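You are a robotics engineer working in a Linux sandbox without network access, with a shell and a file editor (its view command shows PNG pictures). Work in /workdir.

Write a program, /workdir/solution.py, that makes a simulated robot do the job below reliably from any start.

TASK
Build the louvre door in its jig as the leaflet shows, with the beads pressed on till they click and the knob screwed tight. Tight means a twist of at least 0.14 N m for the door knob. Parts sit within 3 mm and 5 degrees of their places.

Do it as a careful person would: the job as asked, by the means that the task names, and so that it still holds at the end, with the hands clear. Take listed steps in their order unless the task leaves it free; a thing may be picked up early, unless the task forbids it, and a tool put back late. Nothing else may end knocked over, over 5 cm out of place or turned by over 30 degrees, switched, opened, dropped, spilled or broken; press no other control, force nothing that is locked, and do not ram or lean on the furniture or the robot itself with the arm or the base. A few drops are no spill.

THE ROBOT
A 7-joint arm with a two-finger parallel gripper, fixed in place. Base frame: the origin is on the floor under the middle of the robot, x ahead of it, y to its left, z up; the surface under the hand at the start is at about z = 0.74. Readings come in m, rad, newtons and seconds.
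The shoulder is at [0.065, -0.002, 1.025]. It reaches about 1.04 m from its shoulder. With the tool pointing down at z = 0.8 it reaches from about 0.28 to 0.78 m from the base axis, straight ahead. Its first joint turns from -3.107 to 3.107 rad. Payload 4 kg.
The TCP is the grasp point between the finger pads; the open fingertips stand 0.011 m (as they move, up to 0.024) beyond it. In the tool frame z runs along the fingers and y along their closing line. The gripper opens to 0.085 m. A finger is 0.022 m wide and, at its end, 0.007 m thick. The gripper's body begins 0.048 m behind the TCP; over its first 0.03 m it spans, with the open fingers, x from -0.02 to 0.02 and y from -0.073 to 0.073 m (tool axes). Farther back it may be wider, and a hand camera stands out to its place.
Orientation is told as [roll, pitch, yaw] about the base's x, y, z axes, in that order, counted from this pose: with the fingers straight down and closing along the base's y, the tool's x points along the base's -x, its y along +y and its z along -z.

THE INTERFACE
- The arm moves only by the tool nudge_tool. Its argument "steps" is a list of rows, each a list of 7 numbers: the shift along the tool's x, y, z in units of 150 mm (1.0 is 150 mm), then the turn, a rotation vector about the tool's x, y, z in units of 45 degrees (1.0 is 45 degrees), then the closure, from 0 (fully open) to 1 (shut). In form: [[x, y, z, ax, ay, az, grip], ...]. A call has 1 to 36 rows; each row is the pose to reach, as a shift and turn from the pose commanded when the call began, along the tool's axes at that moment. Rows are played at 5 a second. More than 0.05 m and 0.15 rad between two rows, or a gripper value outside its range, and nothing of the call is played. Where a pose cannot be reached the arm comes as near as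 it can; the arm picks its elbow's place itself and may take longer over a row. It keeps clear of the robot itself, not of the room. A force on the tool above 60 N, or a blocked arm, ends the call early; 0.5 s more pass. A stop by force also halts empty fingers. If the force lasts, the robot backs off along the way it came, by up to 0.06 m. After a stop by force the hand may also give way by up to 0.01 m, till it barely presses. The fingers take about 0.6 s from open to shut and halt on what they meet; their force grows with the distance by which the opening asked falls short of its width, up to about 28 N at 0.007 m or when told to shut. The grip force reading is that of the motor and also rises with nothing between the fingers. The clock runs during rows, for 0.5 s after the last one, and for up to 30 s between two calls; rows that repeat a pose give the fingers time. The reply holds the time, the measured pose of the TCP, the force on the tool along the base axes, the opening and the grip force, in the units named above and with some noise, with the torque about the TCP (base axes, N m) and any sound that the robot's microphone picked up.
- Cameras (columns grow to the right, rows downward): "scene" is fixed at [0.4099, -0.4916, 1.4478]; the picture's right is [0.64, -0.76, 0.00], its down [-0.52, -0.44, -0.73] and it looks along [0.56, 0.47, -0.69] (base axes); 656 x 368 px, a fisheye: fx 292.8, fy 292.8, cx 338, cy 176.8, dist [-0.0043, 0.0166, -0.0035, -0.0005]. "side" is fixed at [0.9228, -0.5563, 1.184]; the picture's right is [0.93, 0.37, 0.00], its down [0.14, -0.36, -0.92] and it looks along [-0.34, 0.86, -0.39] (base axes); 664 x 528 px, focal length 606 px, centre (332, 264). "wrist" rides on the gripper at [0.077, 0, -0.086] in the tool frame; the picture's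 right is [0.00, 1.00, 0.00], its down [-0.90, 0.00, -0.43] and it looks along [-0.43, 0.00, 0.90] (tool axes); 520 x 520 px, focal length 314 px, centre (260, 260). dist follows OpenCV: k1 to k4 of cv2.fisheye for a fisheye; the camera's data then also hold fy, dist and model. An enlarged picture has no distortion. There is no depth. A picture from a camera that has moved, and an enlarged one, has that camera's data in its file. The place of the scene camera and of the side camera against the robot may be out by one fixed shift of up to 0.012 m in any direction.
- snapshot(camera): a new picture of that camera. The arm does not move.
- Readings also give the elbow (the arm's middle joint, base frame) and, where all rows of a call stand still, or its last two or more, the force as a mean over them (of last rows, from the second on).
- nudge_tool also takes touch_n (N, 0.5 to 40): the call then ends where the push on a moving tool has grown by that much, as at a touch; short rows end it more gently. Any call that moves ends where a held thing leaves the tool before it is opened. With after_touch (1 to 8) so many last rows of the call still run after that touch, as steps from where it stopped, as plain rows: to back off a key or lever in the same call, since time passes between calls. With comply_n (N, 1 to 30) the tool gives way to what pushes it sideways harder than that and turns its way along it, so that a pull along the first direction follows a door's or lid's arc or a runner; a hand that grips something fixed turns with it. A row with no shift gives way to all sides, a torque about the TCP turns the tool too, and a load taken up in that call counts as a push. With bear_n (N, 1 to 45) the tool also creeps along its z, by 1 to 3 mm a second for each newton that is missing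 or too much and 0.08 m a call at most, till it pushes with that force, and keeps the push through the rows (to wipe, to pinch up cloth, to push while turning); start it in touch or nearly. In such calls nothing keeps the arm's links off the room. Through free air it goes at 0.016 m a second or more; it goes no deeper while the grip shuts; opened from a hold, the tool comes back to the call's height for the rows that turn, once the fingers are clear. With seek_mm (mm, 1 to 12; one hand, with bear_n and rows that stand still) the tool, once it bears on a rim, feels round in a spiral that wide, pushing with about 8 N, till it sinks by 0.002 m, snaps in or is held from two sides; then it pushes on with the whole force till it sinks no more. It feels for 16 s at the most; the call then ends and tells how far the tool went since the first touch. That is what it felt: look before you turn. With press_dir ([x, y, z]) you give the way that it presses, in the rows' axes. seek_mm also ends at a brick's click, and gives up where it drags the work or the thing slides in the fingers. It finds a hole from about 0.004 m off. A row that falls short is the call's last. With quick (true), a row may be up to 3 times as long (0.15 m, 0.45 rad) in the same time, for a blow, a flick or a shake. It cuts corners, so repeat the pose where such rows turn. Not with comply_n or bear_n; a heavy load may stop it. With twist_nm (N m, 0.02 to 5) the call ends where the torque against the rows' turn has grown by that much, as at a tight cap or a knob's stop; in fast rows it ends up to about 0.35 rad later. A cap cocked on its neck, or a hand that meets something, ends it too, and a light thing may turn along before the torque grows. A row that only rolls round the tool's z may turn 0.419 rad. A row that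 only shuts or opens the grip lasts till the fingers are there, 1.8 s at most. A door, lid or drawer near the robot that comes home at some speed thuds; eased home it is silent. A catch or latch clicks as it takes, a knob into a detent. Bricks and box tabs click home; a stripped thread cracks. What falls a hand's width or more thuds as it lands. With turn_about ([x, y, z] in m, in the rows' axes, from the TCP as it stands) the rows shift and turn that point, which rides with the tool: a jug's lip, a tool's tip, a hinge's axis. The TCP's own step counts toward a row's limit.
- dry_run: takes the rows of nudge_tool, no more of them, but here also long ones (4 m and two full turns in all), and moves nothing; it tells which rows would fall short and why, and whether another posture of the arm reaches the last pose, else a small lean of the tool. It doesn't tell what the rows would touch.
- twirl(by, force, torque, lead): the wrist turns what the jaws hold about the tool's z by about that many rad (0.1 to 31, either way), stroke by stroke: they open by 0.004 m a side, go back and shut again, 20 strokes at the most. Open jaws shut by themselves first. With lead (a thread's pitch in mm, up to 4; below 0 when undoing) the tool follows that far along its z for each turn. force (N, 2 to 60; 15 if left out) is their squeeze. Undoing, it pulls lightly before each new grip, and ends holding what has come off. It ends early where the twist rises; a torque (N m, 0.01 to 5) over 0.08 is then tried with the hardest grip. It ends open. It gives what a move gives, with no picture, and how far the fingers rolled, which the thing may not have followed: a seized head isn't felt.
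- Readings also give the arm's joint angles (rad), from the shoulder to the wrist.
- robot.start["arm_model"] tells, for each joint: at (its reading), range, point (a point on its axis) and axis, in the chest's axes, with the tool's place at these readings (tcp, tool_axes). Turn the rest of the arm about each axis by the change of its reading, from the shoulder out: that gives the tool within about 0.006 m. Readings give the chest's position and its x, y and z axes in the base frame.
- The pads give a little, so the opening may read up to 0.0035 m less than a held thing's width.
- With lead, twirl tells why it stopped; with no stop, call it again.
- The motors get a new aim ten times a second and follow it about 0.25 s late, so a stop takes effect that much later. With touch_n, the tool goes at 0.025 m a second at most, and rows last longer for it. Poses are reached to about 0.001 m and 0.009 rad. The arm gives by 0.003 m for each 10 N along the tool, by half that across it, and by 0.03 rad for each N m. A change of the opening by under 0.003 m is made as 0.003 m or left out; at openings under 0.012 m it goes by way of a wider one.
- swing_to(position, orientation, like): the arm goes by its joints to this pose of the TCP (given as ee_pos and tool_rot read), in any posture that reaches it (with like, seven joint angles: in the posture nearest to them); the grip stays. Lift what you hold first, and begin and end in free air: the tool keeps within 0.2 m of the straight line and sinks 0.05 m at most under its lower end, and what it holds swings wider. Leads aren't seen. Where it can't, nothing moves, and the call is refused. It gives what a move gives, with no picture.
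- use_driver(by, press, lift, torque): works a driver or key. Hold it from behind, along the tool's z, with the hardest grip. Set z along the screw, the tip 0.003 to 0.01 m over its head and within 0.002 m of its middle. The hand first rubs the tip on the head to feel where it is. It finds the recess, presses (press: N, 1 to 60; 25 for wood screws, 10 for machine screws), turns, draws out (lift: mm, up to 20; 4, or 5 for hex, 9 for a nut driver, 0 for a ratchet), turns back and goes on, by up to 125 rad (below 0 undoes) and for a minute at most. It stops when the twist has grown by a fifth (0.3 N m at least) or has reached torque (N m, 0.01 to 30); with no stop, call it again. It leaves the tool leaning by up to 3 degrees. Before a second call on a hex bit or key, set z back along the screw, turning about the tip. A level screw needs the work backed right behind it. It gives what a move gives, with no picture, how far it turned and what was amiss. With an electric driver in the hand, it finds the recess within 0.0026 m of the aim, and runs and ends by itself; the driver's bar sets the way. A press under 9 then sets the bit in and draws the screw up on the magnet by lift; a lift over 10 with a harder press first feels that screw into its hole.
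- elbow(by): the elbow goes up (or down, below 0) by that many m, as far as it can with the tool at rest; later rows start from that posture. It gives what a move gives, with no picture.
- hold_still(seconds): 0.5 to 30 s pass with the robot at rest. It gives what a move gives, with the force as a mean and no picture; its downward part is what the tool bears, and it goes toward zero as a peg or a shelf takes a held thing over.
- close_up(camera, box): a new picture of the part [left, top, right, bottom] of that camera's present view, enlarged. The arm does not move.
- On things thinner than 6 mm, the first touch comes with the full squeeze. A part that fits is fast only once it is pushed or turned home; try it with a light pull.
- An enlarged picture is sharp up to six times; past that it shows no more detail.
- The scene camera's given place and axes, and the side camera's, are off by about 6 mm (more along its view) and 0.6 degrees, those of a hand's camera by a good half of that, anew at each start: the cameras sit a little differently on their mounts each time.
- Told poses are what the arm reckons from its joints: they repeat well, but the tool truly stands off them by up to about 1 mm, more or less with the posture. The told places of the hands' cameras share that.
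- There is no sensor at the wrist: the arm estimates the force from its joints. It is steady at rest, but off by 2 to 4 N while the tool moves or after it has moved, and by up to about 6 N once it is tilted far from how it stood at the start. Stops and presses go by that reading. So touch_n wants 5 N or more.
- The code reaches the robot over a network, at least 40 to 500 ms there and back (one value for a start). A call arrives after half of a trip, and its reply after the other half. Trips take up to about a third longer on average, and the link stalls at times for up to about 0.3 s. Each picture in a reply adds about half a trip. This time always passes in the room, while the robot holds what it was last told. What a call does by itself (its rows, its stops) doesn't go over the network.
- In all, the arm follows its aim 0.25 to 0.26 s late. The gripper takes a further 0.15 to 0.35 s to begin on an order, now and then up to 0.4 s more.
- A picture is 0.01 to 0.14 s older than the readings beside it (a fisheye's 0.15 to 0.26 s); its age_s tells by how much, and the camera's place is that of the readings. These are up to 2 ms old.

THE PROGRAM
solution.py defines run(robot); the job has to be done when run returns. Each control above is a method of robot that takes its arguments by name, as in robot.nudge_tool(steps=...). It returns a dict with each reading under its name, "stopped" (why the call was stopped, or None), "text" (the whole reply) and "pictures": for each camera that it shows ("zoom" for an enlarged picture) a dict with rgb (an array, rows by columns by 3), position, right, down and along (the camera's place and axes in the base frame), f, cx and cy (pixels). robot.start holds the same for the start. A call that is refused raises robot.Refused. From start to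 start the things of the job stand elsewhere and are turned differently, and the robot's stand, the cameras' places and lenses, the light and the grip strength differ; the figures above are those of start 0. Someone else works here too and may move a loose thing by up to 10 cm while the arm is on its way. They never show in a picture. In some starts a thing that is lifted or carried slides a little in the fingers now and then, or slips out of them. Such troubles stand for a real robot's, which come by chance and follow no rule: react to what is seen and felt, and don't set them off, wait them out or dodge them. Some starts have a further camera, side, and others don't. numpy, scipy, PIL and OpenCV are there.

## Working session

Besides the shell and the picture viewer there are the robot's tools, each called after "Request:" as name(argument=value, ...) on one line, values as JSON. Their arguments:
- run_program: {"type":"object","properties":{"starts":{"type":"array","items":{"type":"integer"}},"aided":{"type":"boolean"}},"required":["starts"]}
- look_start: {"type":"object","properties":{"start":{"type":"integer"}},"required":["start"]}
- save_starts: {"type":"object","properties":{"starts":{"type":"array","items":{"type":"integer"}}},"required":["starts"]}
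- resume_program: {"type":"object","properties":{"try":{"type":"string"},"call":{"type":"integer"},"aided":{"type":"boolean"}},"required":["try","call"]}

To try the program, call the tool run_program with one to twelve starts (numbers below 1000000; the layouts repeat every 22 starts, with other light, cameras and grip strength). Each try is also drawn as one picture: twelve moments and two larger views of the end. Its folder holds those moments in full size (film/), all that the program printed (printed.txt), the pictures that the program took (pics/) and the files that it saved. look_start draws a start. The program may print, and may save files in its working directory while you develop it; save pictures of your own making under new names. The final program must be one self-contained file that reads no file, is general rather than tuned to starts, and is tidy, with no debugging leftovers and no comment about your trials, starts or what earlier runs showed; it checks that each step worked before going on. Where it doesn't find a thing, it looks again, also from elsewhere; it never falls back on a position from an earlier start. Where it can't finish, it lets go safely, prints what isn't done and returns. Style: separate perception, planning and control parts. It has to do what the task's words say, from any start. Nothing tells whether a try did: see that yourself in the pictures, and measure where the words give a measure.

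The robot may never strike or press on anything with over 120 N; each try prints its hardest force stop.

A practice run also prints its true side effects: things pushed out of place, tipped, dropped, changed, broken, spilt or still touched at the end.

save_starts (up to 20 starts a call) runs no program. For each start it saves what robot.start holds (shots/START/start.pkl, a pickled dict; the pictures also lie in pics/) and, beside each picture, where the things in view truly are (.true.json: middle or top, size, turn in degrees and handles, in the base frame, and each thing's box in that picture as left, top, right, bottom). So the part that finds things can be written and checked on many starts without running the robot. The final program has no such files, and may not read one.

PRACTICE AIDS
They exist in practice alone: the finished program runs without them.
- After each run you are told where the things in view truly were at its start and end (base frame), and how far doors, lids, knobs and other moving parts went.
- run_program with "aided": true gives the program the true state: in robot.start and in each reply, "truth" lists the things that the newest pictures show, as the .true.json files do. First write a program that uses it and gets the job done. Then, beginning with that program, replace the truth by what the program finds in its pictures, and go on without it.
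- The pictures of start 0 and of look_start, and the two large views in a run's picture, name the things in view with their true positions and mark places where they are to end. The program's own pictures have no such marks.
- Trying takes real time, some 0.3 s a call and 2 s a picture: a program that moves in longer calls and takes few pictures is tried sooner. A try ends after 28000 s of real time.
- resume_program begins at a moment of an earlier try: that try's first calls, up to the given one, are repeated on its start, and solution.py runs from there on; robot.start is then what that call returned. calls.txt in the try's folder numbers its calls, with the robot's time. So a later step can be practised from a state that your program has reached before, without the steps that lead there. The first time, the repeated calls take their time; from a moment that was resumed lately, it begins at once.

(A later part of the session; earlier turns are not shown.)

Request:
run_program(starts=[100,101,102,103,104,105,106,107,108,109,110,111], aided=true)

```text
start 100: the program ran to its end; ended at 4533 s after 1839 calls; force stops 0; side effects: ld peg3 on the floor; picture: runs/029_start100/film.png
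truly, at the start (base frame, m): knob stile middle [0.393, 0.525, 0.761], turned 46.0 degrees; plain stile middle [0.309, 0.534, 0.755], turned 46.0 degrees; door rail middle [1.016, 0.275, 0.755], turned 73.0 degrees; door rail middle [0.158, 0.61, 0.755], turned 54.0 degrees; walnut peg middle [0.289, 0.682, 0.767], turned -135.0 degrees; walnut peg middle [0.315, 0.657, 0.767], turned -135.0 degrees; walnut peg middle [0.315, 0.708, 0.767], turned -135.0 degrees; walnut peg middle [0.34, 0.682, 0.767], turned -135.0 degrees; louvre slat middle [0.623, 0.07, 0.77], turned -45.0 degrees; louvre slat middle [0.641, 0.052, 0.77], turned -45.0 degrees; louvre slat middle [0.66, 0.033, 0.77], turned -45.0 degrees; louvre slat middle [0.678, 0.015, 0.77], turned -45.0 degrees; louvre slat middle [0.697, -0.004, 0.77], turned -45.0 degrees; louvre slat middle [0.715, -0.022, 0.77], turned -45.0 degrees; louvre slat middle [0.733, -0.04, 0.77], turned -45.0 degrees; louvre slat middle [0.752, -0.059, 0.77], turned -45.0 degrees
truly, at the end (base frame, m): knob stile middle [0.457, 0.245, 0.773], turned -45.0 degrees; plain stile middle [0.582, 0.37, 0.767], turned -45.0 degrees; door rail middle [0.624, 0.204, 0.767], turned 135.0 degrees; door rail middle [0.415, 0.411, 0.767], turned -45.0 degrees; walnut peg middle [0.477, 0.474, 0.773], turned 60.0 degrees; walnut peg middle [0.353, 0.349, 0.773], turned 180.0 degrees; walnut peg middle [0.399, 0.542, 0.761], turned 160.0 degrees; walnut peg middle [0.762, 0.017, 0.004], turned -80.0 degrees; louvre slat middle [0.444, 0.383, 0.768], turned -45.0 degrees; louvre slat middle [0.463, 0.365, 0.768], turned -45.0 degrees; louvre slat middle [0.481, 0.347, 0.768], turned -45.0 degrees; louvre slat middle [0.499, 0.327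, 0.768], turned -45.0 degrees; louvre slat middle [0.518, 0.309, 0.768], turned -45.0 degrees; louvre slat middle [0.536, 0.291, 0.768], turned -45.0 degrees; louvre slat middle [0.591, 0.236, 0.768], turned -45.0 degrees; louvre slat middle [0.555, 0.273, 0.768], turned -45.0 degrees
first stile: the plain stile has slipped out of the fingers
peg 2: the peg has slipped out of the fingers
peg 2: the peg does not go home
peg 3: the peg has slipped out of the fingers
peg 3: the peg does not go home
peg 3: the peg is not to be seen
solution.py:818: RuntimeWarning: overflow encountered in multiply
  return np.array([np.minimum(4 * cv2.distanceTransform(np.uint8(~mask), cv2.DIST_L2, 3), 255) for mask in alike], np.uint8)
peg 3: the peg is not to be seen
peg 3: the peg is not to be seen
peg 3: no way to take the peg
peg 3: no way to take the peg
peg 3: no way to take the peg
peg 3: no way to take the peg
peg 4: no peg is to be found
peg 4: no peg is to be found
peg 4: no peg is to be found
peg 4: no peg is to be found
peg 4: no peg is to be found
peg 4: no peg is to be found
peg 4: no peg is to be found
peg 4: no peg is to be found
peg 4: no peg is to be found
slat 4: the slat has slipped out of the fingers
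slat 7: the slat has slipped out of the fingers
slat 7: the fingers have missed the slat
slat 7: the fingers have missed the slat
The door is built.

start 101: the program ran to its end; ended at 3576 s after 1293 calls; force stops 0; side effects: none; picture: runs/029_start101/film.png
truly, at the start (base frame, m): knob stile middle [0.284, 0.437, 0.761], turned 44.0 degrees; plain stile middle [0.251, 0.514, 0.755], turned 45.0 degrees; door rail middle [0.879, 0.105, 0.755], turned 33.0 degrees; door rail middle [0.097, 0.613, 0.755], turned 112.0 degrees; walnut peg middle [0.254, 0.647, 0.767], turned -135.0 degrees; walnut peg middle [0.279, 0.622, 0.767], turned -135.0 degrees; walnut peg middle [0.279, 0.673, 0.767], turned -135.0 degrees; walnut peg middle [0.305, 0.647, 0.767], turned -135.0 degrees; louvre slat middle [0.588, 0.035, 0.77], turned -45.0 degrees; louvre slat middle [0.606, 0.016, 0.77], turned -45.0 degrees; louvre slat middle [0.624, -0.002, 0.77], turned -45.0 degrees; louvre slat middle [0.643, -0.02, 0.77], turned -45.0 degrees; louvre slat middle [0.661, -0.039, 0.77], turned -45.0 degrees; louvre slat middle [0.68, -0.057, 0.77], turned -45.0 degrees; louvre slat middle [0.698, -0.076, 0.77], turned -45.0 degrees; louvre slat middle [0.716, -0.094, 0.77], turned -45.0 degrees
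truly, at the end (base frame, m): knob stile middle [0.422, 0.21, 0.773], turned -45.0 degrees; plain stile middle [0.547, 0.335, 0.767], turned -45.0 degrees; door rail middle [0.588, 0.168, 0.767], turned 135.0 degrees; door rail middle [0.38, 0.376, 0.767], turned 135.0 degrees; walnut peg middle [0.442, 0.439, 0.773], turned 180.0 degrees; walnut peg middle [0.318, 0.314, 0.773], turned -180.0 degrees; walnut peg middle [0.65, 0.231, 0.773], turned -119.0 degrees; walnut peg middle [0.526, 0.106, 0.773], turned 134.0 degrees; louvre slat middle [0.409, 0.348, 0.768], turned -45.0 degrees; louvre slat middle [0.65, 0.14, 0.743], turned -18.0 degrees; louvre slat middle [0.427, 0.329, 0.768], turned -45.0 degrees; louvre slat middle [0.446, 0.311, 0.768], turned -45.0 degrees; louvre slat middle [0.464, 0.293, 0.768], turned -45.0 degrees; louvre slat middle [0.483, 0.274, 0.768], turned -45.0 degrees; louvre slat middle [0.501, 0.256, 0.768], turned -45.0 degrees; louvre slat middle [0.519, 0.237, 0.768], turned -45.0 degrees
second stile: the plain stile has slipped out of the fingers
peg 4: the peg has slipped out of the fingers
slat 2: the slat has slipped out of the fingers
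slat 2: no way to take the slat
slat 2: no way to take the slat
slat 2: no way to take the slat
slat 2: no way to take the slat
slat 3: the slat has slipped out of the fingers
slat 9: no way to take the slat
slat 9: no way to take the slat
slat 9: no way to take the slat
slat 9: no way to take the slat
slat 9: no way to take the slat
slat 9: no way to take the slat
slat 9: no way to take the slat
slat 9: no way to take the slat
slat 9: no way to take the slat
far bead: the bead has slipped out of the fingers
knob: no place to look from
knob: no place to look from
knob: no place to look from
knob: no place to look from
knob: no place to look from
knob: no place to look from
knob: no place to look from
knob: no place to look from
knob: no place to look from
END KeyError('knob')

start 102: the program ran to its end; ended at 1189 s after 492 calls; force stops 0; side effects: none; picture: runs/029_start102/film.png
truly, at the start (base frame, m): knob stile middle [0.481, 0.206, 0.761], turned -1.0 degrees; plain stile middle [0.483, 0.275, 0.755], turned -2.0 degrees; door rail middle [0.786, -0.309, 0.755], turned -10.0 degrees; door rail middle [0.77, 0.446, 0.755], turned -79.0 degrees; walnut peg middle [0.587, 0.378, 0.767], turned 180.0 degrees; walnut peg middle [0.587, 0.342, 0.767], turned 180.0 degrees; walnut peg middle [0.623, 0.378, 0.767], turned 180.0 degrees; walnut peg middle [0.623, 0.342, 0.767], turned 180.0 degrees; louvre slat middle [0.39, -0.291, 0.77], turned -90.0 degrees; louvre slat middle [0.39, -0.317, 0.77], turned -90.0 degrees; louvre slat middle [0.39, -0.343, 0.77], turned -90.0 degrees; louvre slat middle [0.39, -0.369, 0.77], turned -90.0 degrees; louvre slat middle [0.39, -0.395, 0.77], turned -90.0 degrees; louvre slat middle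 [0.39, -0.421, 0.77], turned -90.0 degrees; louvre slat middle [0.39, -0.447, 0.77], turned -90.0 degrees; louvre slat middle [0.39, -0.473, 0.77], turned -90.0 degrees
truly, at the end (base frame, m): knob stile middle [0.397, -0.05, 0.773], turned -90.0 degrees; plain stile middle [0.573, -0.05, 0.767], turned -90.0 degrees; door rail middle [0.485, 0.097, 0.767], turned 90.0 degrees; door rail middle [0.485, -0.198, 0.767], turned -90.0 degrees; walnut peg middle [0.397, -0.197, 0.773], turned 91.0 degrees; walnut peg middle [0.397, 0.097, 0.773], turned 135.0 degrees; walnut peg middle [0.573, -0.197, 0.773], turned 135.0 degrees; walnut peg middle [0.573, 0.097, 0.773], turned 135.0 degrees; louvre slat middle [0.485, 0.056, 0.768], turned -90.0 degrees; louvre slat middle [0.486, 0.03, 0.768], turned -90.0 degrees; louvre slat middle [0.485, 0.004, 0.768], turned -90.0 degrees; louvre slat middle [0.485, -0.022, 0.768], turned -90.0 degrees; louvre slat middle [0.485, -0.048, 0.768], turned -90.0 degrees; louvre slat middle [0.485, -0.074, 0.768], turned -90.0 degrees; louvre slat middle [0.485, -0.1, 0.768], turned -90.0 degrees; louvre slat middle [0.485, -0.126, 0.768], turned -90.0 degrees
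slat 3: the slat has slipped out of the fingers
The door is built.

start 103: the program ran to its end; ended at 6633 s after 2170 calls; force stops 0; side effects: none; picture: runs/029_start103/film.png
truly, at the start (base frame, m): knob stile middle [0.467, 0.088, 0.761], turned -2.0 degrees; plain stile middle [0.604, 0.168, 0.755], turned -4.0 degrees; door rail middle [0.743, -0.522, 0.755], turned -141.0 degrees; door rail middle [0.4, 0.33, 0.755], turned 173.0 degrees; walnut peg middle [0.587, 0.278, 0.767], turned 180.0 degrees; walnut peg middle [0.587, 0.242, 0.767], turned 180.0 degrees; walnut peg middle [0.623, 0.278, 0.767], turned 180.0 degrees; walnut peg middle [0.623, 0.242, 0.767], turned 180.0 degrees; louvre slat middle [0.39, -0.391, 0.77], turned -90.0 degrees; louvre slat middle [0.39, -0.417, 0.77], turned -90.0 degrees; louvre slat middle [0.39, -0.443, 0.77], turned -90.0 degrees; louvre slat middle [0.39, -0.469, 0.77], turned -90.0 degrees; louvre slat middle [0.39, -0.495, 0.77], turned -90.0 degrees; louvre slat middle [0.39, -0.521, 0.77], turned -90.0 degrees; louvre slat middle [0.39, -0.547, 0.77], turned -90.0 degrees; louvre slat middle [0.39, -0.573, 0.77], turned -90.0 degrees
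truly, at the end (base frame, m): knob stile middle [0.397, -0.15, 0.773], turned -90.0 degrees; plain stile middle [0.573, -0.15, 0.767], turned -90.0 degrees; door rail middle [0.484, -0.297, 0.767], turned -90.0 degrees; door rail middle [0.485, -0.003, 0.767], turned 90.0 degrees; walnut peg middle [0.397, -0.297, 0.773], turned 105.0 degrees; walnut peg middle [0.397, -0.003, 0.773], turned 135.0 degrees; walnut peg middle [0.573, -0.297, 0.773], turned 84.0 degrees; walnut peg middle [0.573, -0.003, 0.773], turned 135.0 degrees; louvre slat middle [0.452, -0.36, 0.743], turned 90.0 degrees; louvre slat middle [0.485, -0.043, 0.768], turned -90.0 degrees; louvre slat middle [0.485, -0.069, 0.768], turned -90.0 degrees; louvre slat middle [0.485, -0.095, 0.768], turned -90.0 degrees; louvre slat middle [0.485, -0.121, 0.768], turned -90.0 degrees; louvre slat middle [0.485, -0.147, 0.768], turned -90.0 degrees; louvre slat middle [0.485, -0.173, 0.768], turned -90.0 degrees; louvre slat middle [0.485, -0.199, 0.768], turned -90.0 degrees
first stile: the knob stile has slipped out of the fingers
left rail: the rail has slipped out of the fingers
solution.py:818: RuntimeWarning: overflow encountered in multiply
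  return np.array([np.minimum(4 * cv2.distanceTransform(np.uint8(~mask), cv2.DIST_L2, 3), 255) for mask in alike], np.uint8)
peg 3: the peg has slipped out of the fingers
slat 1: the slat has slipped out of the fingers
slat 1: the slat is no longer where it was
slat 1: the slat is not to be seen
slat 1: the slat is not to be seen
slat 1: the slat is not to be seen
slat 9: the slat is not to be seen
slat 9: the slat is not to be seen
slat 9: the slat is not to be seen
slat 9: the slat is not to be seen
slat 9: the slat is not to be seen
slat 9: the slat is not to be seen
slat 9: the slat is not to be seen
slat 9: the slat is not to be seen
slat 9: the slat is not to be seen
knob: the knob has slipped out of the fingers
knob: the knob is not to be seen
knob: the knob is not to be seen
The door is built.

start 104: the program ran to its end; ended at 1459 s after 562 calls; force stops 0; side effects: none; picture: runs/029_start104/film.png
truly, at the start (base frame, m): knob stile middle [0.345, 0.391, 0.761], turned 45.0 degrees; plain stile middle [0.304, 0.475, 0.755], turned 46.0 degrees; door rail middle [0.989, 0.198, 0.755], turned 145.0 degrees; door rail middle [0.105, 0.522, 0.755], turned 82.0 degrees; walnut peg middle [0.289, 0.612, 0.767], turned -135.0 degrees; walnut peg middle [0.315, 0.586, 0.767], turned -135.0 degrees; walnut peg middle [0.315, 0.637, 0.767], turned -135.0 degrees; walnut peg middle [0.34, 0.612, 0.767], turned -135.0 degrees; louvre slat middle [0.623, -0.001, 0.77], turned -45.0 degrees; louvre slat middle [0.641, -0.019, 0.77], turned -45.0 degrees; louvre slat middle [0.66, -0.037, 0.77], turned -45.0 degrees; louvre slat middle [0.678, -0.056, 0.77], turned -45.0 degrees; louvre slat middle [0.697, -0.074, 0.77], turned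 -45.0 degrees; louvre slat middle [0.715, -0.092, 0.77], turned -45.0 degrees; louvre slat middle [0.733, -0.111, 0.77], turned -45.0 degrees; louvre slat middle [0.752, -0.129, 0.77], turned -45.0 degrees
truly, at the end (base frame, m): knob stile middle [0.457, 0.175, 0.773], turned -45.0 degrees; plain stile middle [0.582, 0.3, 0.767], turned -45.0 degrees; door rail middle [0.624, 0.133, 0.767], turned 135.0 degrees; door rail middle [0.415, 0.341, 0.767], turned -45.0 degrees; walnut peg middle [0.478, 0.403, 0.773], turned -80.0 degrees; walnut peg middle [0.353, 0.278, 0.773], turned -120.0 degrees; walnut peg middle [0.686, 0.195, 0.773], turned 120.0 degrees; walnut peg middle [0.561, 0.071, 0.773], turned 180.0 degrees; louvre slat middle [0.444, 0.312, 0.768], turned -45.0 degrees; louvre slat middle [0.591, 0.165, 0.768], turned -45.0 degrees; louvre slat middle [0.463, 0.294, 0.768], turned -45.0 degrees; louvre slat middle [0.481, 0.276, 0.768], turned -45.0 degrees; louvre slat middle [0.499, 0.257, 0.768], turned -45.0 degrees; louvre slat middle [0.518, 0.239, 0.768], turned -45.0 degrees; louvre slat middle [0.536, 0.221, 0.768], turned -45.0 degrees; louvre slat middle [0.554, 0.202, 0.768], turned -45.0 degrees
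peg 2: the peg has slipped out of the fingers
peg 4: the peg has slipped out of the fingers
slat 2: the slat has slipped out of the fingers
The door is built.

start 105: the program ran to its end; ended at 5215 s after 1871 calls; force stops 1, the hardest at 60 N; side effects: none; picture: runs/029_start105/film.png
truly, at the start (base frame, m): knob stile middle [0.346, 0.496, 0.761], turned 42.0 degrees; plain stile middle [0.329, 0.596, 0.755], turned 46.0 degrees; door rail middle [0.915, 0.229, 0.755], turned 32.0 degrees; door rail middle [0.128, 0.608, 0.755], turned -104.0 degrees; walnut peg middle [0.289, 0.682, 0.767], turned -135.0 degrees; walnut peg middle [0.315, 0.657, 0.767], turned -135.0 degrees; walnut peg middle [0.315, 0.708, 0.767], turned -135.0 degrees; walnut peg middle [0.34, 0.682, 0.767], turned -135.0 degrees; louvre slat middle [0.623, 0.07, 0.77], turned -45.0 degrees; louvre slat middle [0.641, 0.052, 0.77], turned -45.0 degrees; louvre slat middle [0.66, 0.033, 0.77], turned -45.0 degrees; louvre slat middle [0.678, 0.015, 0.77], turned -45.0 degrees; louvre slat middle [0.697, -0.003, 0.77], turned -45.0 degrees; louvre slat middle [0.715, -0.022, 0.77], turned -45.0 degrees; louvre slat middle [0.733, -0.04, 0.77], turned -45.0 degrees; louvre slat middle [0.752, -0.059, 0.77], turned -45.0 degrees
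truly, at the end (base frame, m): knob stile middle [0.458, 0.245, 0.773], turned -45.0 degrees; plain stile middle [0.582, 0.37, 0.767], turned -45.0 degrees; door rail middle [0.624, 0.204, 0.767], turned 135.0 degrees; door rail middle [0.416, 0.412, 0.767], turned 135.0 degrees; walnut peg middle [0.478, 0.474, 0.773], turned -180.0 degrees; walnut peg middle [0.354, 0.349, 0.773], turned -180.0 degrees; walnut peg middle [0.686, 0.266, 0.773], turned -180.0 degrees; walnut peg middle [0.561, 0.142, 0.773], turned 138.0 degrees; louvre slat middle [0.445, 0.384, 0.768], turned -45.0 degrees; louvre slat middle [0.689, 0.178, 0.743], turned 18.0 degrees; louvre slat middle [0.463, 0.365, 0.768], turned -45.0 degrees; louvre slat middle [0.481, 0.347, 0.768], turned -45.0 degrees; louvre slat middle [0.5, 0.328, 0.768], turned -45.0 degrees; louvre slat middle [0.518, 0.31, 0.768], turned -45.0 degrees; louvre slat middle [0.537, 0.292, 0.768], turned -45.0 degrees; louvre slat middle [0.555, 0.273, 0.768], turned -45.0 degrees
second stile: the plain stile has slipped out of the fingers
slat 2: the slat has slipped out of the fingers
slat 2: no way to take the slat
slat 2: no way to take the slat
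slat 2: no way to take the slat
slat 2: no way to take the slat
slat 3: the slat has slipped out of the fingers
slat 8: the slat has slipped out of the fingers
slat 8: the fingers have missed the slat
slat 8: the fingers have missed the slat
slat 8: the fingers have missed the slat
slat 8: the fingers have missed the slat
slat 8: the fingers have missed the slat
slat 8: no way to take the slat
slat 8: the slat has slipped out of the fingers
slat 8: no way to take the slat
slat 9: no slat is to be found
slat 9: no slat is to be found
slat 9: no slat is to be found
slat 9: no slat is to be found
slat 9: no slat is to be found
slat 9: no slat is to be found
slat 9: no slat is to be found
slat 9: no slat is to be found
slat 9: no slat is to be found
near bead: the bead does not lie as it should
near bead: the bead does not lie as it should
near bead: the bead does not lie as it should
near bead: the fingers have missed the bead
near bead: the bead has not clicked
near bead: the bead has not clicked
near bead: the bead has not clicked
near bead: the bead has not clicked
near bead: the bead has not clicked
The door is built.

start 106: the program ran to its end; ended at 8546 s after 2933 calls; force stops 1, the hardest at 60 N; side effects: none; picture: runs/029_start106/film.png
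truly, at the start (base frame, m): knob stile middle [0.332, 0.48, 0.761], turned 44.0 degrees; plain stile middle [0.281, 0.523, 0.755], turned 45.0 degrees; door rail middle [0.967, 0.168, 0.755], turned 39.0 degrees; door rail middle [0.192, 0.568, 0.755], turned -64.0 degrees; walnut peg middle [0.289, 0.682, 0.767], turned -135.0 degrees; walnut peg middle [0.315, 0.657, 0.767], turned -135.0 degrees; walnut peg middle [0.315, 0.708, 0.767], turned -135.0 degrees; walnut peg middle [0.34, 0.682, 0.767], turned -135.0 degrees; louvre slat middle [0.623, 0.07, 0.77], turned -45.0 degrees; louvre slat middle [0.641, 0.052, 0.77], turned -45.0 degrees; louvre slat middle [0.66, 0.033, 0.77], turned -45.0 degrees; louvre slat middle [0.678, 0.015, 0.77], turned -45.0 degrees; louvre slat middle [0.697, -0.003, 0.77], turned -45.0 degrees; louvre slat middle [0.715, -0.022, 0.77], turned -45.0 degrees; louvre slat middle [0.733, -0.04, 0.77], turned -45.0 degrees; louvre slat middle [0.752, -0.059, 0.77], turned -45.0 degrees
truly, at the end (base frame, m): knob stile middle [0.458, 0.245, 0.773], turned -45.0 degrees; plain stile middle [0.582, 0.37, 0.767], turned -45.0 degrees; door rail middle [0.624, 0.204, 0.767], turned 135.0 degrees; door rail middle [0.416, 0.412, 0.767], turned -45.0 degrees; walnut peg middle [0.478, 0.474, 0.773], turned -180.0 degrees; walnut peg middle [0.353, 0.349, 0.773], turned -180.0 degrees; walnut peg middle [0.686, 0.266, 0.773], turned -180.0 degrees; walnut peg middle [0.562, 0.142, 0.773], turned 120.0 degrees; louvre slat middle [0.445, 0.383, 0.768], turned -45.0 degrees; louvre slat middle [0.463, 0.365, 0.768], turned -45.0 degrees; louvre slat middle [0.592, 0.236, 0.768], turned 135.0 degrees; louvre slat middle [0.482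, 0.346, 0.768], turned -45.0 degrees; louvre slat middle [0.5, 0.328, 0.768], turned -45.0 degrees; louvre slat middle [0.573, 0.262, 0.784], turned -135.0 degrees; louvre slat middle [0.519, 0.309, 0.768], turned -45.0 degrees; louvre slat middle [0.537, 0.291, 0.768], turned -45.0 degrees
right rail: the rail is no longer where it was
slat 3: the slat has slipped out of the fingers
slat 3: no way to take the slat
slat 3: the slat does not go home
solution.py:818: RuntimeWarning: overflow encountered in multiply
  return np.array([np.minimum(4 * cv2.distanceTransform(np.uint8(~mask), cv2.DIST_L2, 3), 255) for mask in alike], np.uint8)
slat 3: the slat is not to be seen
slat 3: the slat is not to be seen
slat 5: the slat has slipped out of the fingers
slat 5: the slat does not go home
slat 5: the slat does not go in
slat 5: the slat does not sit as it should in the fingers
slat 5: the slat does not sit as it should in the fingers
slat 5: the slat does not sit as it should in the fingers
slat 5: the slat does not go in
slat 5: the slat does not go home
slat 7: the slat has slipped out of the fingers
slat 7: the slat does not go in
slat 7: the slat does not go in
slat 7: something is in the way at the slat
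slat 7: the slat does not go in
slat 7: the place to go to is taken
slat 7: the place to go to is taken
slat 7: the place to go to is taken
slat 7: the place to go to is taken
slat 8: no slat is to be found
slat 8: no slat is to be found
slat 8: no slat is to be found
slat 8: no slat is to be found
slat 8: no slat is to be found
slat 8: no slat is to be found
slat 8: no slat is to be found
slat 8: no slat is to be found
slat 8: no slat is to be found
slat 9: no slat is to be found
slat 9: no slat is to be found
slat 9: no slat is to be found
slat 9: no slat is to be found
slat 9: no slat is to be found
slat 9: no slat is to be found
slat 9: no slat is to be found
slat 9: no slat is to be found
slat 9: no slat is to be found
far bead: the bead does not go in
far bead: the arm has not got there
far bead: the bead does not go in
far bead: the fingers have missed the bead
far bead: the arm has not got there
far bead: the arm has not got there
far bead: no way to take the bead
far bead: the arm has not got there
far bead: no way to take the bead
knob: the knob has slipped out of the fingers
knob: the knob is not to be seen
knob: the knob is no longer where it was
knob: the knob is not to be seen
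knob: the knob is not to be seen
knob: the knob is not to be seen
knob: the knob is not to be seen
knob: the knob is not to be seen
knob: the knob is not to be seen
END KeyError('knob')

start 107: the program ran to its end; ended at 4207 s after 1640 calls; force stops 0; side effects: none; picture: runs/029_start107/film.png
truly, at the start (base frame, m): knob stile middle [0.516, 0.365, 0.761], turned 16.0 degrees; plain stile middle [0.58, 0.154, 0.755], turned 10.0 degrees; door rail middle [0.678, -0.495, 0.755], turned 154.0 degrees; door rail middle [0.43, 0.252, 0.755], turned -90.0 degrees; walnut peg middle [0.587, 0.278, 0.767], turned 180.0 degrees; walnut peg middle [0.587, 0.242, 0.767], turned 180.0 degrees; walnut peg middle [0.623, 0.278, 0.767], turned 180.0 degrees; walnut peg middle [0.623, 0.242, 0.767], turned 180.0 degrees; louvre slat middle [0.39, -0.391, 0.77], turned -90.0 degrees; louvre slat middle [0.39, -0.417, 0.77], turned -90.0 degrees; louvre slat middle [0.39, -0.443, 0.77], turned -90.0 degrees; louvre slat middle [0.39, -0.469, 0.77], turned -90.0 degrees; louvre slat middle [0.39, -0.495, 0.77], turned -90.0 degrees; louvre slat middle [0.39, -0.521, 0.77], turned -90.0 degrees; louvre slat middle [0.39, -0.547, 0.77], turned -90.0 degrees; louvre slat middle [0.39, -0.573, 0.77], turned -90.0 degrees
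truly, at the end (base frame, m): knob stile middle [0.397, -0.15, 0.773], turned -90.0 degrees; plain stile middle [0.573, -0.15, 0.767], turned -90.0 degrees; door rail middle [0.485, -0.297, 0.767], turned -90.0 degrees; door rail middle [0.485, -0.003, 0.767], turned -90.0 degrees; walnut peg middle [0.397, -0.297, 0.773], turned 68.0 degrees; walnut peg middle [0.397, -0.003, 0.773], turned 135.0 degrees; walnut peg middle [0.635, 0.176, 0.744], turned -178.0 degrees; walnut peg middle [0.573, -0.003, 0.773], turned -135.0 degrees; louvre slat middle [0.485, -0.044, 0.768], turned -90.0 degrees; louvre slat middle [0.486, -0.07, 0.768], turned -90.0 degrees; louvre slat middle [0.486, -0.096, 0.768], turned -90.0 degrees; louvre slat middle [0.485, -0.122, 0.768], turned -90.0 degrees; louvre slat middle [0.485, -0.148, 0.768], turned -90.0 degrees; louvre slat middle [0.485, -0.174, 0.768], turned -90.0 degrees; louvre slat middle [0.485, -0.2, 0.768], turned -90.0 degrees; louvre slat middle [0.485, -0.226, 0.768], turned -90.0 degrees
first stile: the plain stile is no longer where it was
second stile: the plain stile has slipped out of the fingers
peg 2: the peg has slipped out of the fingers
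peg 2: no clear way
peg 2: no clear way
peg 2: no clear way
peg 2: no way to take the peg
peg 2: no way to take the peg
peg 2: no way to take the peg
peg 2: no way to take the peg
peg 2: no way to take the peg
peg 3: the peg has slipped out of the fingers
peg 4: no peg is to be found
peg 4: no peg is to be found
peg 4: no peg is to be found
peg 4: no peg is to be found
peg 4: no peg is to be found
peg 4: no peg is to be found
peg 4: no peg is to be found
peg 4: no peg is to be found
peg 4: no peg is to be found
The door is built.

start 108: the program ran to its end; ended at 1283 s after 503 calls; force stops 0; side effects: none; picture: runs/029_start108/film.png
truly, at the start (base frame, m): knob stile middle [0.491, 0.047, 0.761], turned 3.0 degrees; plain stile middle [0.478, 0.127, 0.755], turned 0.0 degrees; door rail middle [0.708, -0.521, 0.755], turned -49.0 degrees; door rail middle [0.504, 0.3, 0.755], turned 99.0 degrees; walnut peg middle [0.587, 0.228, 0.767], turned 180.0 degrees; walnut peg middle [0.587, 0.192, 0.767], turned 180.0 degrees; walnut peg middle [0.623, 0.228, 0.767], turned 180.0 degrees; walnut peg middle [0.623, 0.192, 0.767], turned 180.0 degrees; louvre slat middle [0.39, -0.441, 0.77], turned -90.0 degrees; louvre slat middle [0.39, -0.467, 0.77], turned -90.0 degrees; louvre slat middle [0.39, -0.493, 0.77], turned -90.0 degrees; louvre slat middle [0.39, -0.519, 0.77], turned -90.0 degrees; louvre slat middle [0.39, -0.545, 0.77], turned -90.0 degrees; louvre slat middle [0.39, -0.571, 0.77], turned -90.0 degrees; louvre slat middle [0.39, -0.597, 0.77], turned -90.0 degrees; louvre slat middle [0.39, -0.623, 0.77], turned -90.0 degrees
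truly, at the end (base frame, m): knob stile middle [0.397, -0.2, 0.773], turned -90.0 degrees; plain stile middle [0.573, -0.2, 0.767], turned -90.0 degrees; door rail middle [0.485, -0.053, 0.767], turned -90.0 degrees; door rail middle [0.485, -0.347, 0.767], turned 90.0 degrees; walnut peg middle [0.573, -0.053, 0.773], turned 135.0 degrees; walnut peg middle [0.397, -0.053, 0.773], turned -179.0 degrees; walnut peg middle [0.574, -0.347, 0.773], turned 131.0 degrees; walnut peg middle [0.397, -0.347, 0.773], turned 135.0 degrees; louvre slat middle [0.485, -0.093, 0.768], turned -90.0 degrees; louvre slat middle [0.485, -0.119, 0.768], turned -90.0 degrees; louvre slat middle [0.485, -0.145, 0.768], turned -90.0 degrees; louvre slat middle [0.485, -0.171, 0.768], turned -90.0 degrees; louvre slat middle [0.485, -0.197, 0.768], turned -90.0 degrees; louvre slat middle [0.485, -0.223, 0.768], turned -90.0 degrees; louvre slat middle [0.485, -0.249, 0.768], turned -90.0 degrees; louvre slat middle [0.485, -0.275, 0.768], turned -90.0 degrees
first stile: the knob stile has slipped out of the fingers
left rail: the rail is no longer where it was
The door is built.

start 109: the program ran to its end; ended at 5392 s after 1845 calls; force stops 0; side effects: none; picture: runs/029_start109/film.png
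truly, at the start (base frame, m): knob stile middle [0.491, 0.089, 0.761], turned 0.0 degrees; plain stile middle [0.52, 0.17, 0.755], turned -4.0 degrees; door rail middle [0.64, -0.479, 0.755], turned 178.0 degrees; door rail middle [0.428, 0.322, 0.755], turned 104.0 degrees; walnut peg middle [0.587, 0.278, 0.767], turned 180.0 degrees; walnut peg middle [0.587, 0.242, 0.767], turned 180.0 degrees; walnut peg middle [0.623, 0.278, 0.767], turned 180.0 degrees; walnut peg middle [0.623, 0.242, 0.767], turned 180.0 degrees; louvre slat middle [0.39, -0.391, 0.77], turned -90.0 degrees; louvre slat middle [0.39, -0.417, 0.77], turned -90.0 degrees; louvre slat middle [0.39, -0.443, 0.77], turned -90.0 degrees; louvre slat middle [0.39, -0.469, 0.77], turned -90.0 degrees; louvre slat middle [0.39, -0.495, 0.77], turned -90.0 degrees; louvre slat middle [0.39, -0.521, 0.77], turned -90.0 degrees; louvre slat middle [0.39, -0.547, 0.77], turned -90.0 degrees; louvre slat middle [0.39, -0.573, 0.77], turned -90.0 degrees
truly, at the end (base frame, m): knob stile middle [0.397, -0.15, 0.773], turned -90.0 degrees; plain stile middle [0.573, -0.15, 0.767], turned -90.0 degrees; door rail middle [0.485, -0.297, 0.767], turned -90.0 degrees; door rail middle [0.485, -0.003, 0.767], turned 90.0 degrees; walnut peg middle [0.397, -0.297, 0.773], turned 87.0 degrees; walnut peg middle [0.397, -0.003, 0.773], turned -165.0 degrees; walnut peg middle [0.573, -0.297, 0.773], turned 107.0 degrees; walnut peg middle [0.573, -0.003, 0.773], turned 135.0 degrees; louvre slat middle [0.486, -0.044, 0.768], turned -90.0 degrees; louvre slat middle [0.486, -0.07, 0.768], turned -90.0 degrees; louvre slat middle [0.485, -0.252, 0.768], turned -90.0 degrees; louvre slat middle [0.486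, -0.096, 0.768], turned -90.0 degrees; louvre slat middle [0.485, -0.122, 0.768], turned -90.0 degrees; louvre slat middle [0.485, -0.148, 0.768], turned -90.0 degrees; louvre slat middle [0.485, -0.174, 0.768], turned -90.0 degrees; louvre slat middle [0.485, -0.2, 0.768], turned -90.0 degrees
first stile: the knob stile has slipped out of the fingers
peg 1: the peg has slipped out of the fingers
peg 4: the peg has slipped out of the fingers
slat 3: the slat has slipped out of the fingers
slat 3: the fingers have missed the slat
slat 7: the slat has slipped out of the fingers
far bead: the bead has slipped out of the fingers
far bead: no way to take the bead
far bead: no way to take the bead
far bead: the bead has slipped out of the fingers
far bead: no way to take the bead
far bead: the bead has slipped out of the fingers
The door is built.

start 110: the program ran to its end; ended at 2890 s after 1049 calls; force stops 0; side effects: none; picture: runs/029_start110/film.png
truly, at the start (base frame, m): knob stile middle [0.353, 0.497, 0.761], turned 46.0 degrees; plain stile middle [0.311, 0.555, 0.755], turned 42.0 degrees; door rail middle [0.985, 0.164, 0.755], turned 101.0 degrees; door rail middle [0.16, 0.702, 0.755], turned -37.0 degrees; walnut peg middle [0.289, 0.682, 0.767], turned -135.0 degrees; walnut peg middle [0.315, 0.657, 0.767], turned -135.0 degrees; walnut peg middle [0.315, 0.708, 0.767], turned -135.0 degrees; walnut peg middle [0.34, 0.682, 0.767], turned -135.0 degrees; louvre slat middle [0.623, 0.07, 0.77], turned -45.0 degrees; louvre slat middle [0.641, 0.052, 0.77], turned -45.0 degrees; louvre slat middle [0.66, 0.033, 0.77], turned -45.0 degrees; louvre slat middle [0.678, 0.015, 0.77], turned -45.0 degrees; louvre slat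 middle [0.697, -0.003, 0.77], turned -45.0 degrees; louvre slat middle [0.715, -0.022, 0.77], turned -45.0 degrees; louvre slat middle [0.733, -0.04, 0.77], turned -45.0 degrees; louvre slat middle [0.752, -0.059, 0.77], turned -45.0 degrees
truly, at the end (base frame, m): knob stile middle [0.457, 0.246, 0.773], turned -45.0 degrees; plain stile middle [0.582, 0.37, 0.767], turned -45.0 degrees; door rail middle [0.624, 0.204, 0.767], turned 135.0 degrees; door rail middle [0.415, 0.412, 0.767], turned -45.0 degrees; walnut peg middle [0.478, 0.474, 0.773], turned -180.0 degrees; walnut peg middle [0.353, 0.349, 0.773], turned 30.0 degrees; walnut peg middle [0.686, 0.266, 0.773], turned 180.0 degrees; walnut peg middle [0.562, 0.142, 0.773], turned 135.0 degrees; louvre slat middle [0.445, 0.383, 0.768], turned -45.0 degrees; louvre slat middle [0.462, 0.364, 0.768], turned -45.0 degrees; louvre slat middle [0.591, 0.236, 0.768], turned -45.0 degrees; louvre slat middle [0.481, 0.346, 0.768], turned -45.0 degrees; louvre slat middle [0.5, 0.328, 0.768], turned -45.0 degrees; louvre slat middle [0.518, 0.31, 0.768], turned -45.0 degrees; louvre slat middle [0.573, 0.254, 0.768], turned -45.0 degrees; louvre slat middle [0.536, 0.291, 0.768], turned -45.0 degrees
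second stile: the plain stile has slipped out of the fingers
right rail: the rail has slipped out of the fingers
peg 1: the peg has slipped out of the fingers
peg 1: the fingers have missed the peg
peg 1: the peg does not go home
slat 3: the slat has slipped out of the fingers
slat 6: the slat has slipped out of the fingers
slat 7: the slat has slipped out of the fingers
far bead: the bead has slipped out of the fingers
knob: the knob has slipped out of the fingers
knob: no way to take the knob
knob: no way to take the knob
knob: no way to take the knob
knob: no way to take the knob
knob: no way to take the knob
knob: no way to take the knob
knob: no way to take the knob
knob: no way to take the knob
END KeyError('knob')

start 111: the program ran to its end; ended at 1583 s after 627 calls; force stops 0; side effects: none; picture: runs/029_start111/film.png
truly, at the start (base frame, m): knob stile middle [0.487, 0.099, 0.761], turned -4.0 degrees; plain stile middle [0.508, 0.179, 0.755], turned -2.0 degrees; door rail middle [0.664, -0.518, 0.755], turned -173.0 degrees; door rail middle [0.521, 0.35, 0.755], turned -84.0 degrees; walnut peg middle [0.587, 0.278, 0.767], turned 180.0 degrees; walnut peg middle [0.587, 0.242, 0.767], turned 180.0 degrees; walnut peg middle [0.623, 0.278, 0.767], turned 180.0 degrees; walnut peg middle [0.623, 0.242, 0.767], turned 180.0 degrees; louvre slat middle [0.39, -0.391, 0.77], turned -90.0 degrees; louvre slat middle [0.39, -0.417, 0.77], turned -90.0 degrees; louvre slat middle [0.39, -0.443, 0.77], turned -90.0 degrees; louvre slat middle [0.39, -0.469, 0.77], turned -90.0 degrees; louvre slat middle [0.39, -0.495, 0.77], turned -90.0 degrees; louvre slat middle [0.39, -0.521, 0.77], turned -90.0 degrees; louvre slat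 middle [0.39, -0.547, 0.77], turned -90.0 degrees; louvre slat middle [0.39, -0.573, 0.77], turned -90.0 degrees
truly, at the end (base frame, m): knob stile middle [0.397, -0.15, 0.773], turned -90.0 degrees; plain stile middle [0.573, -0.15, 0.767], turned -90.0 degrees; door rail middle [0.484, -0.297, 0.767], turned -90.0 degrees; door rail middle [0.484, -0.003, 0.767], turned -90.0 degrees; walnut peg middle [0.397, -0.297, 0.773], turned 98.0 degrees; walnut peg middle [0.397, -0.003, 0.773], turned 135.0 degrees; walnut peg middle [0.573, -0.297, 0.773], turned -165.0 degrees; walnut peg middle [0.573, -0.003, 0.773], turned 135.0 degrees; louvre slat middle [0.485, -0.251, 0.768], turned -90.0 degrees; louvre slat middle [0.485, -0.043, 0.768], turned -90.0 degrees; louvre slat middle [0.485, -0.069, 0.768], turned -90.0 degrees; louvre slat middle [0.484, -0.095, 0.768], turned -90.0 degrees; louvre slat middle [0.484, -0.121, 0.768], turned -90.0 degrees; louvre slat middle [0.484, -0.147, 0.768], turned -90.0 degrees; louvre slat middle [0.484, -0.173, 0.768], turned -90.0 degrees; louvre slat middle [0.485, -0.199, 0.768], turned -90.0 degrees
first stile: the knob stile has slipped out of the fingers
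second stile: the plain stile has slipped out of the fingers
peg 4: the peg has slipped out of the fingers
slat 1: the slat has slipped out of the fingers
slat 3: the slat has slipped out of the fingers
The door is built.
```

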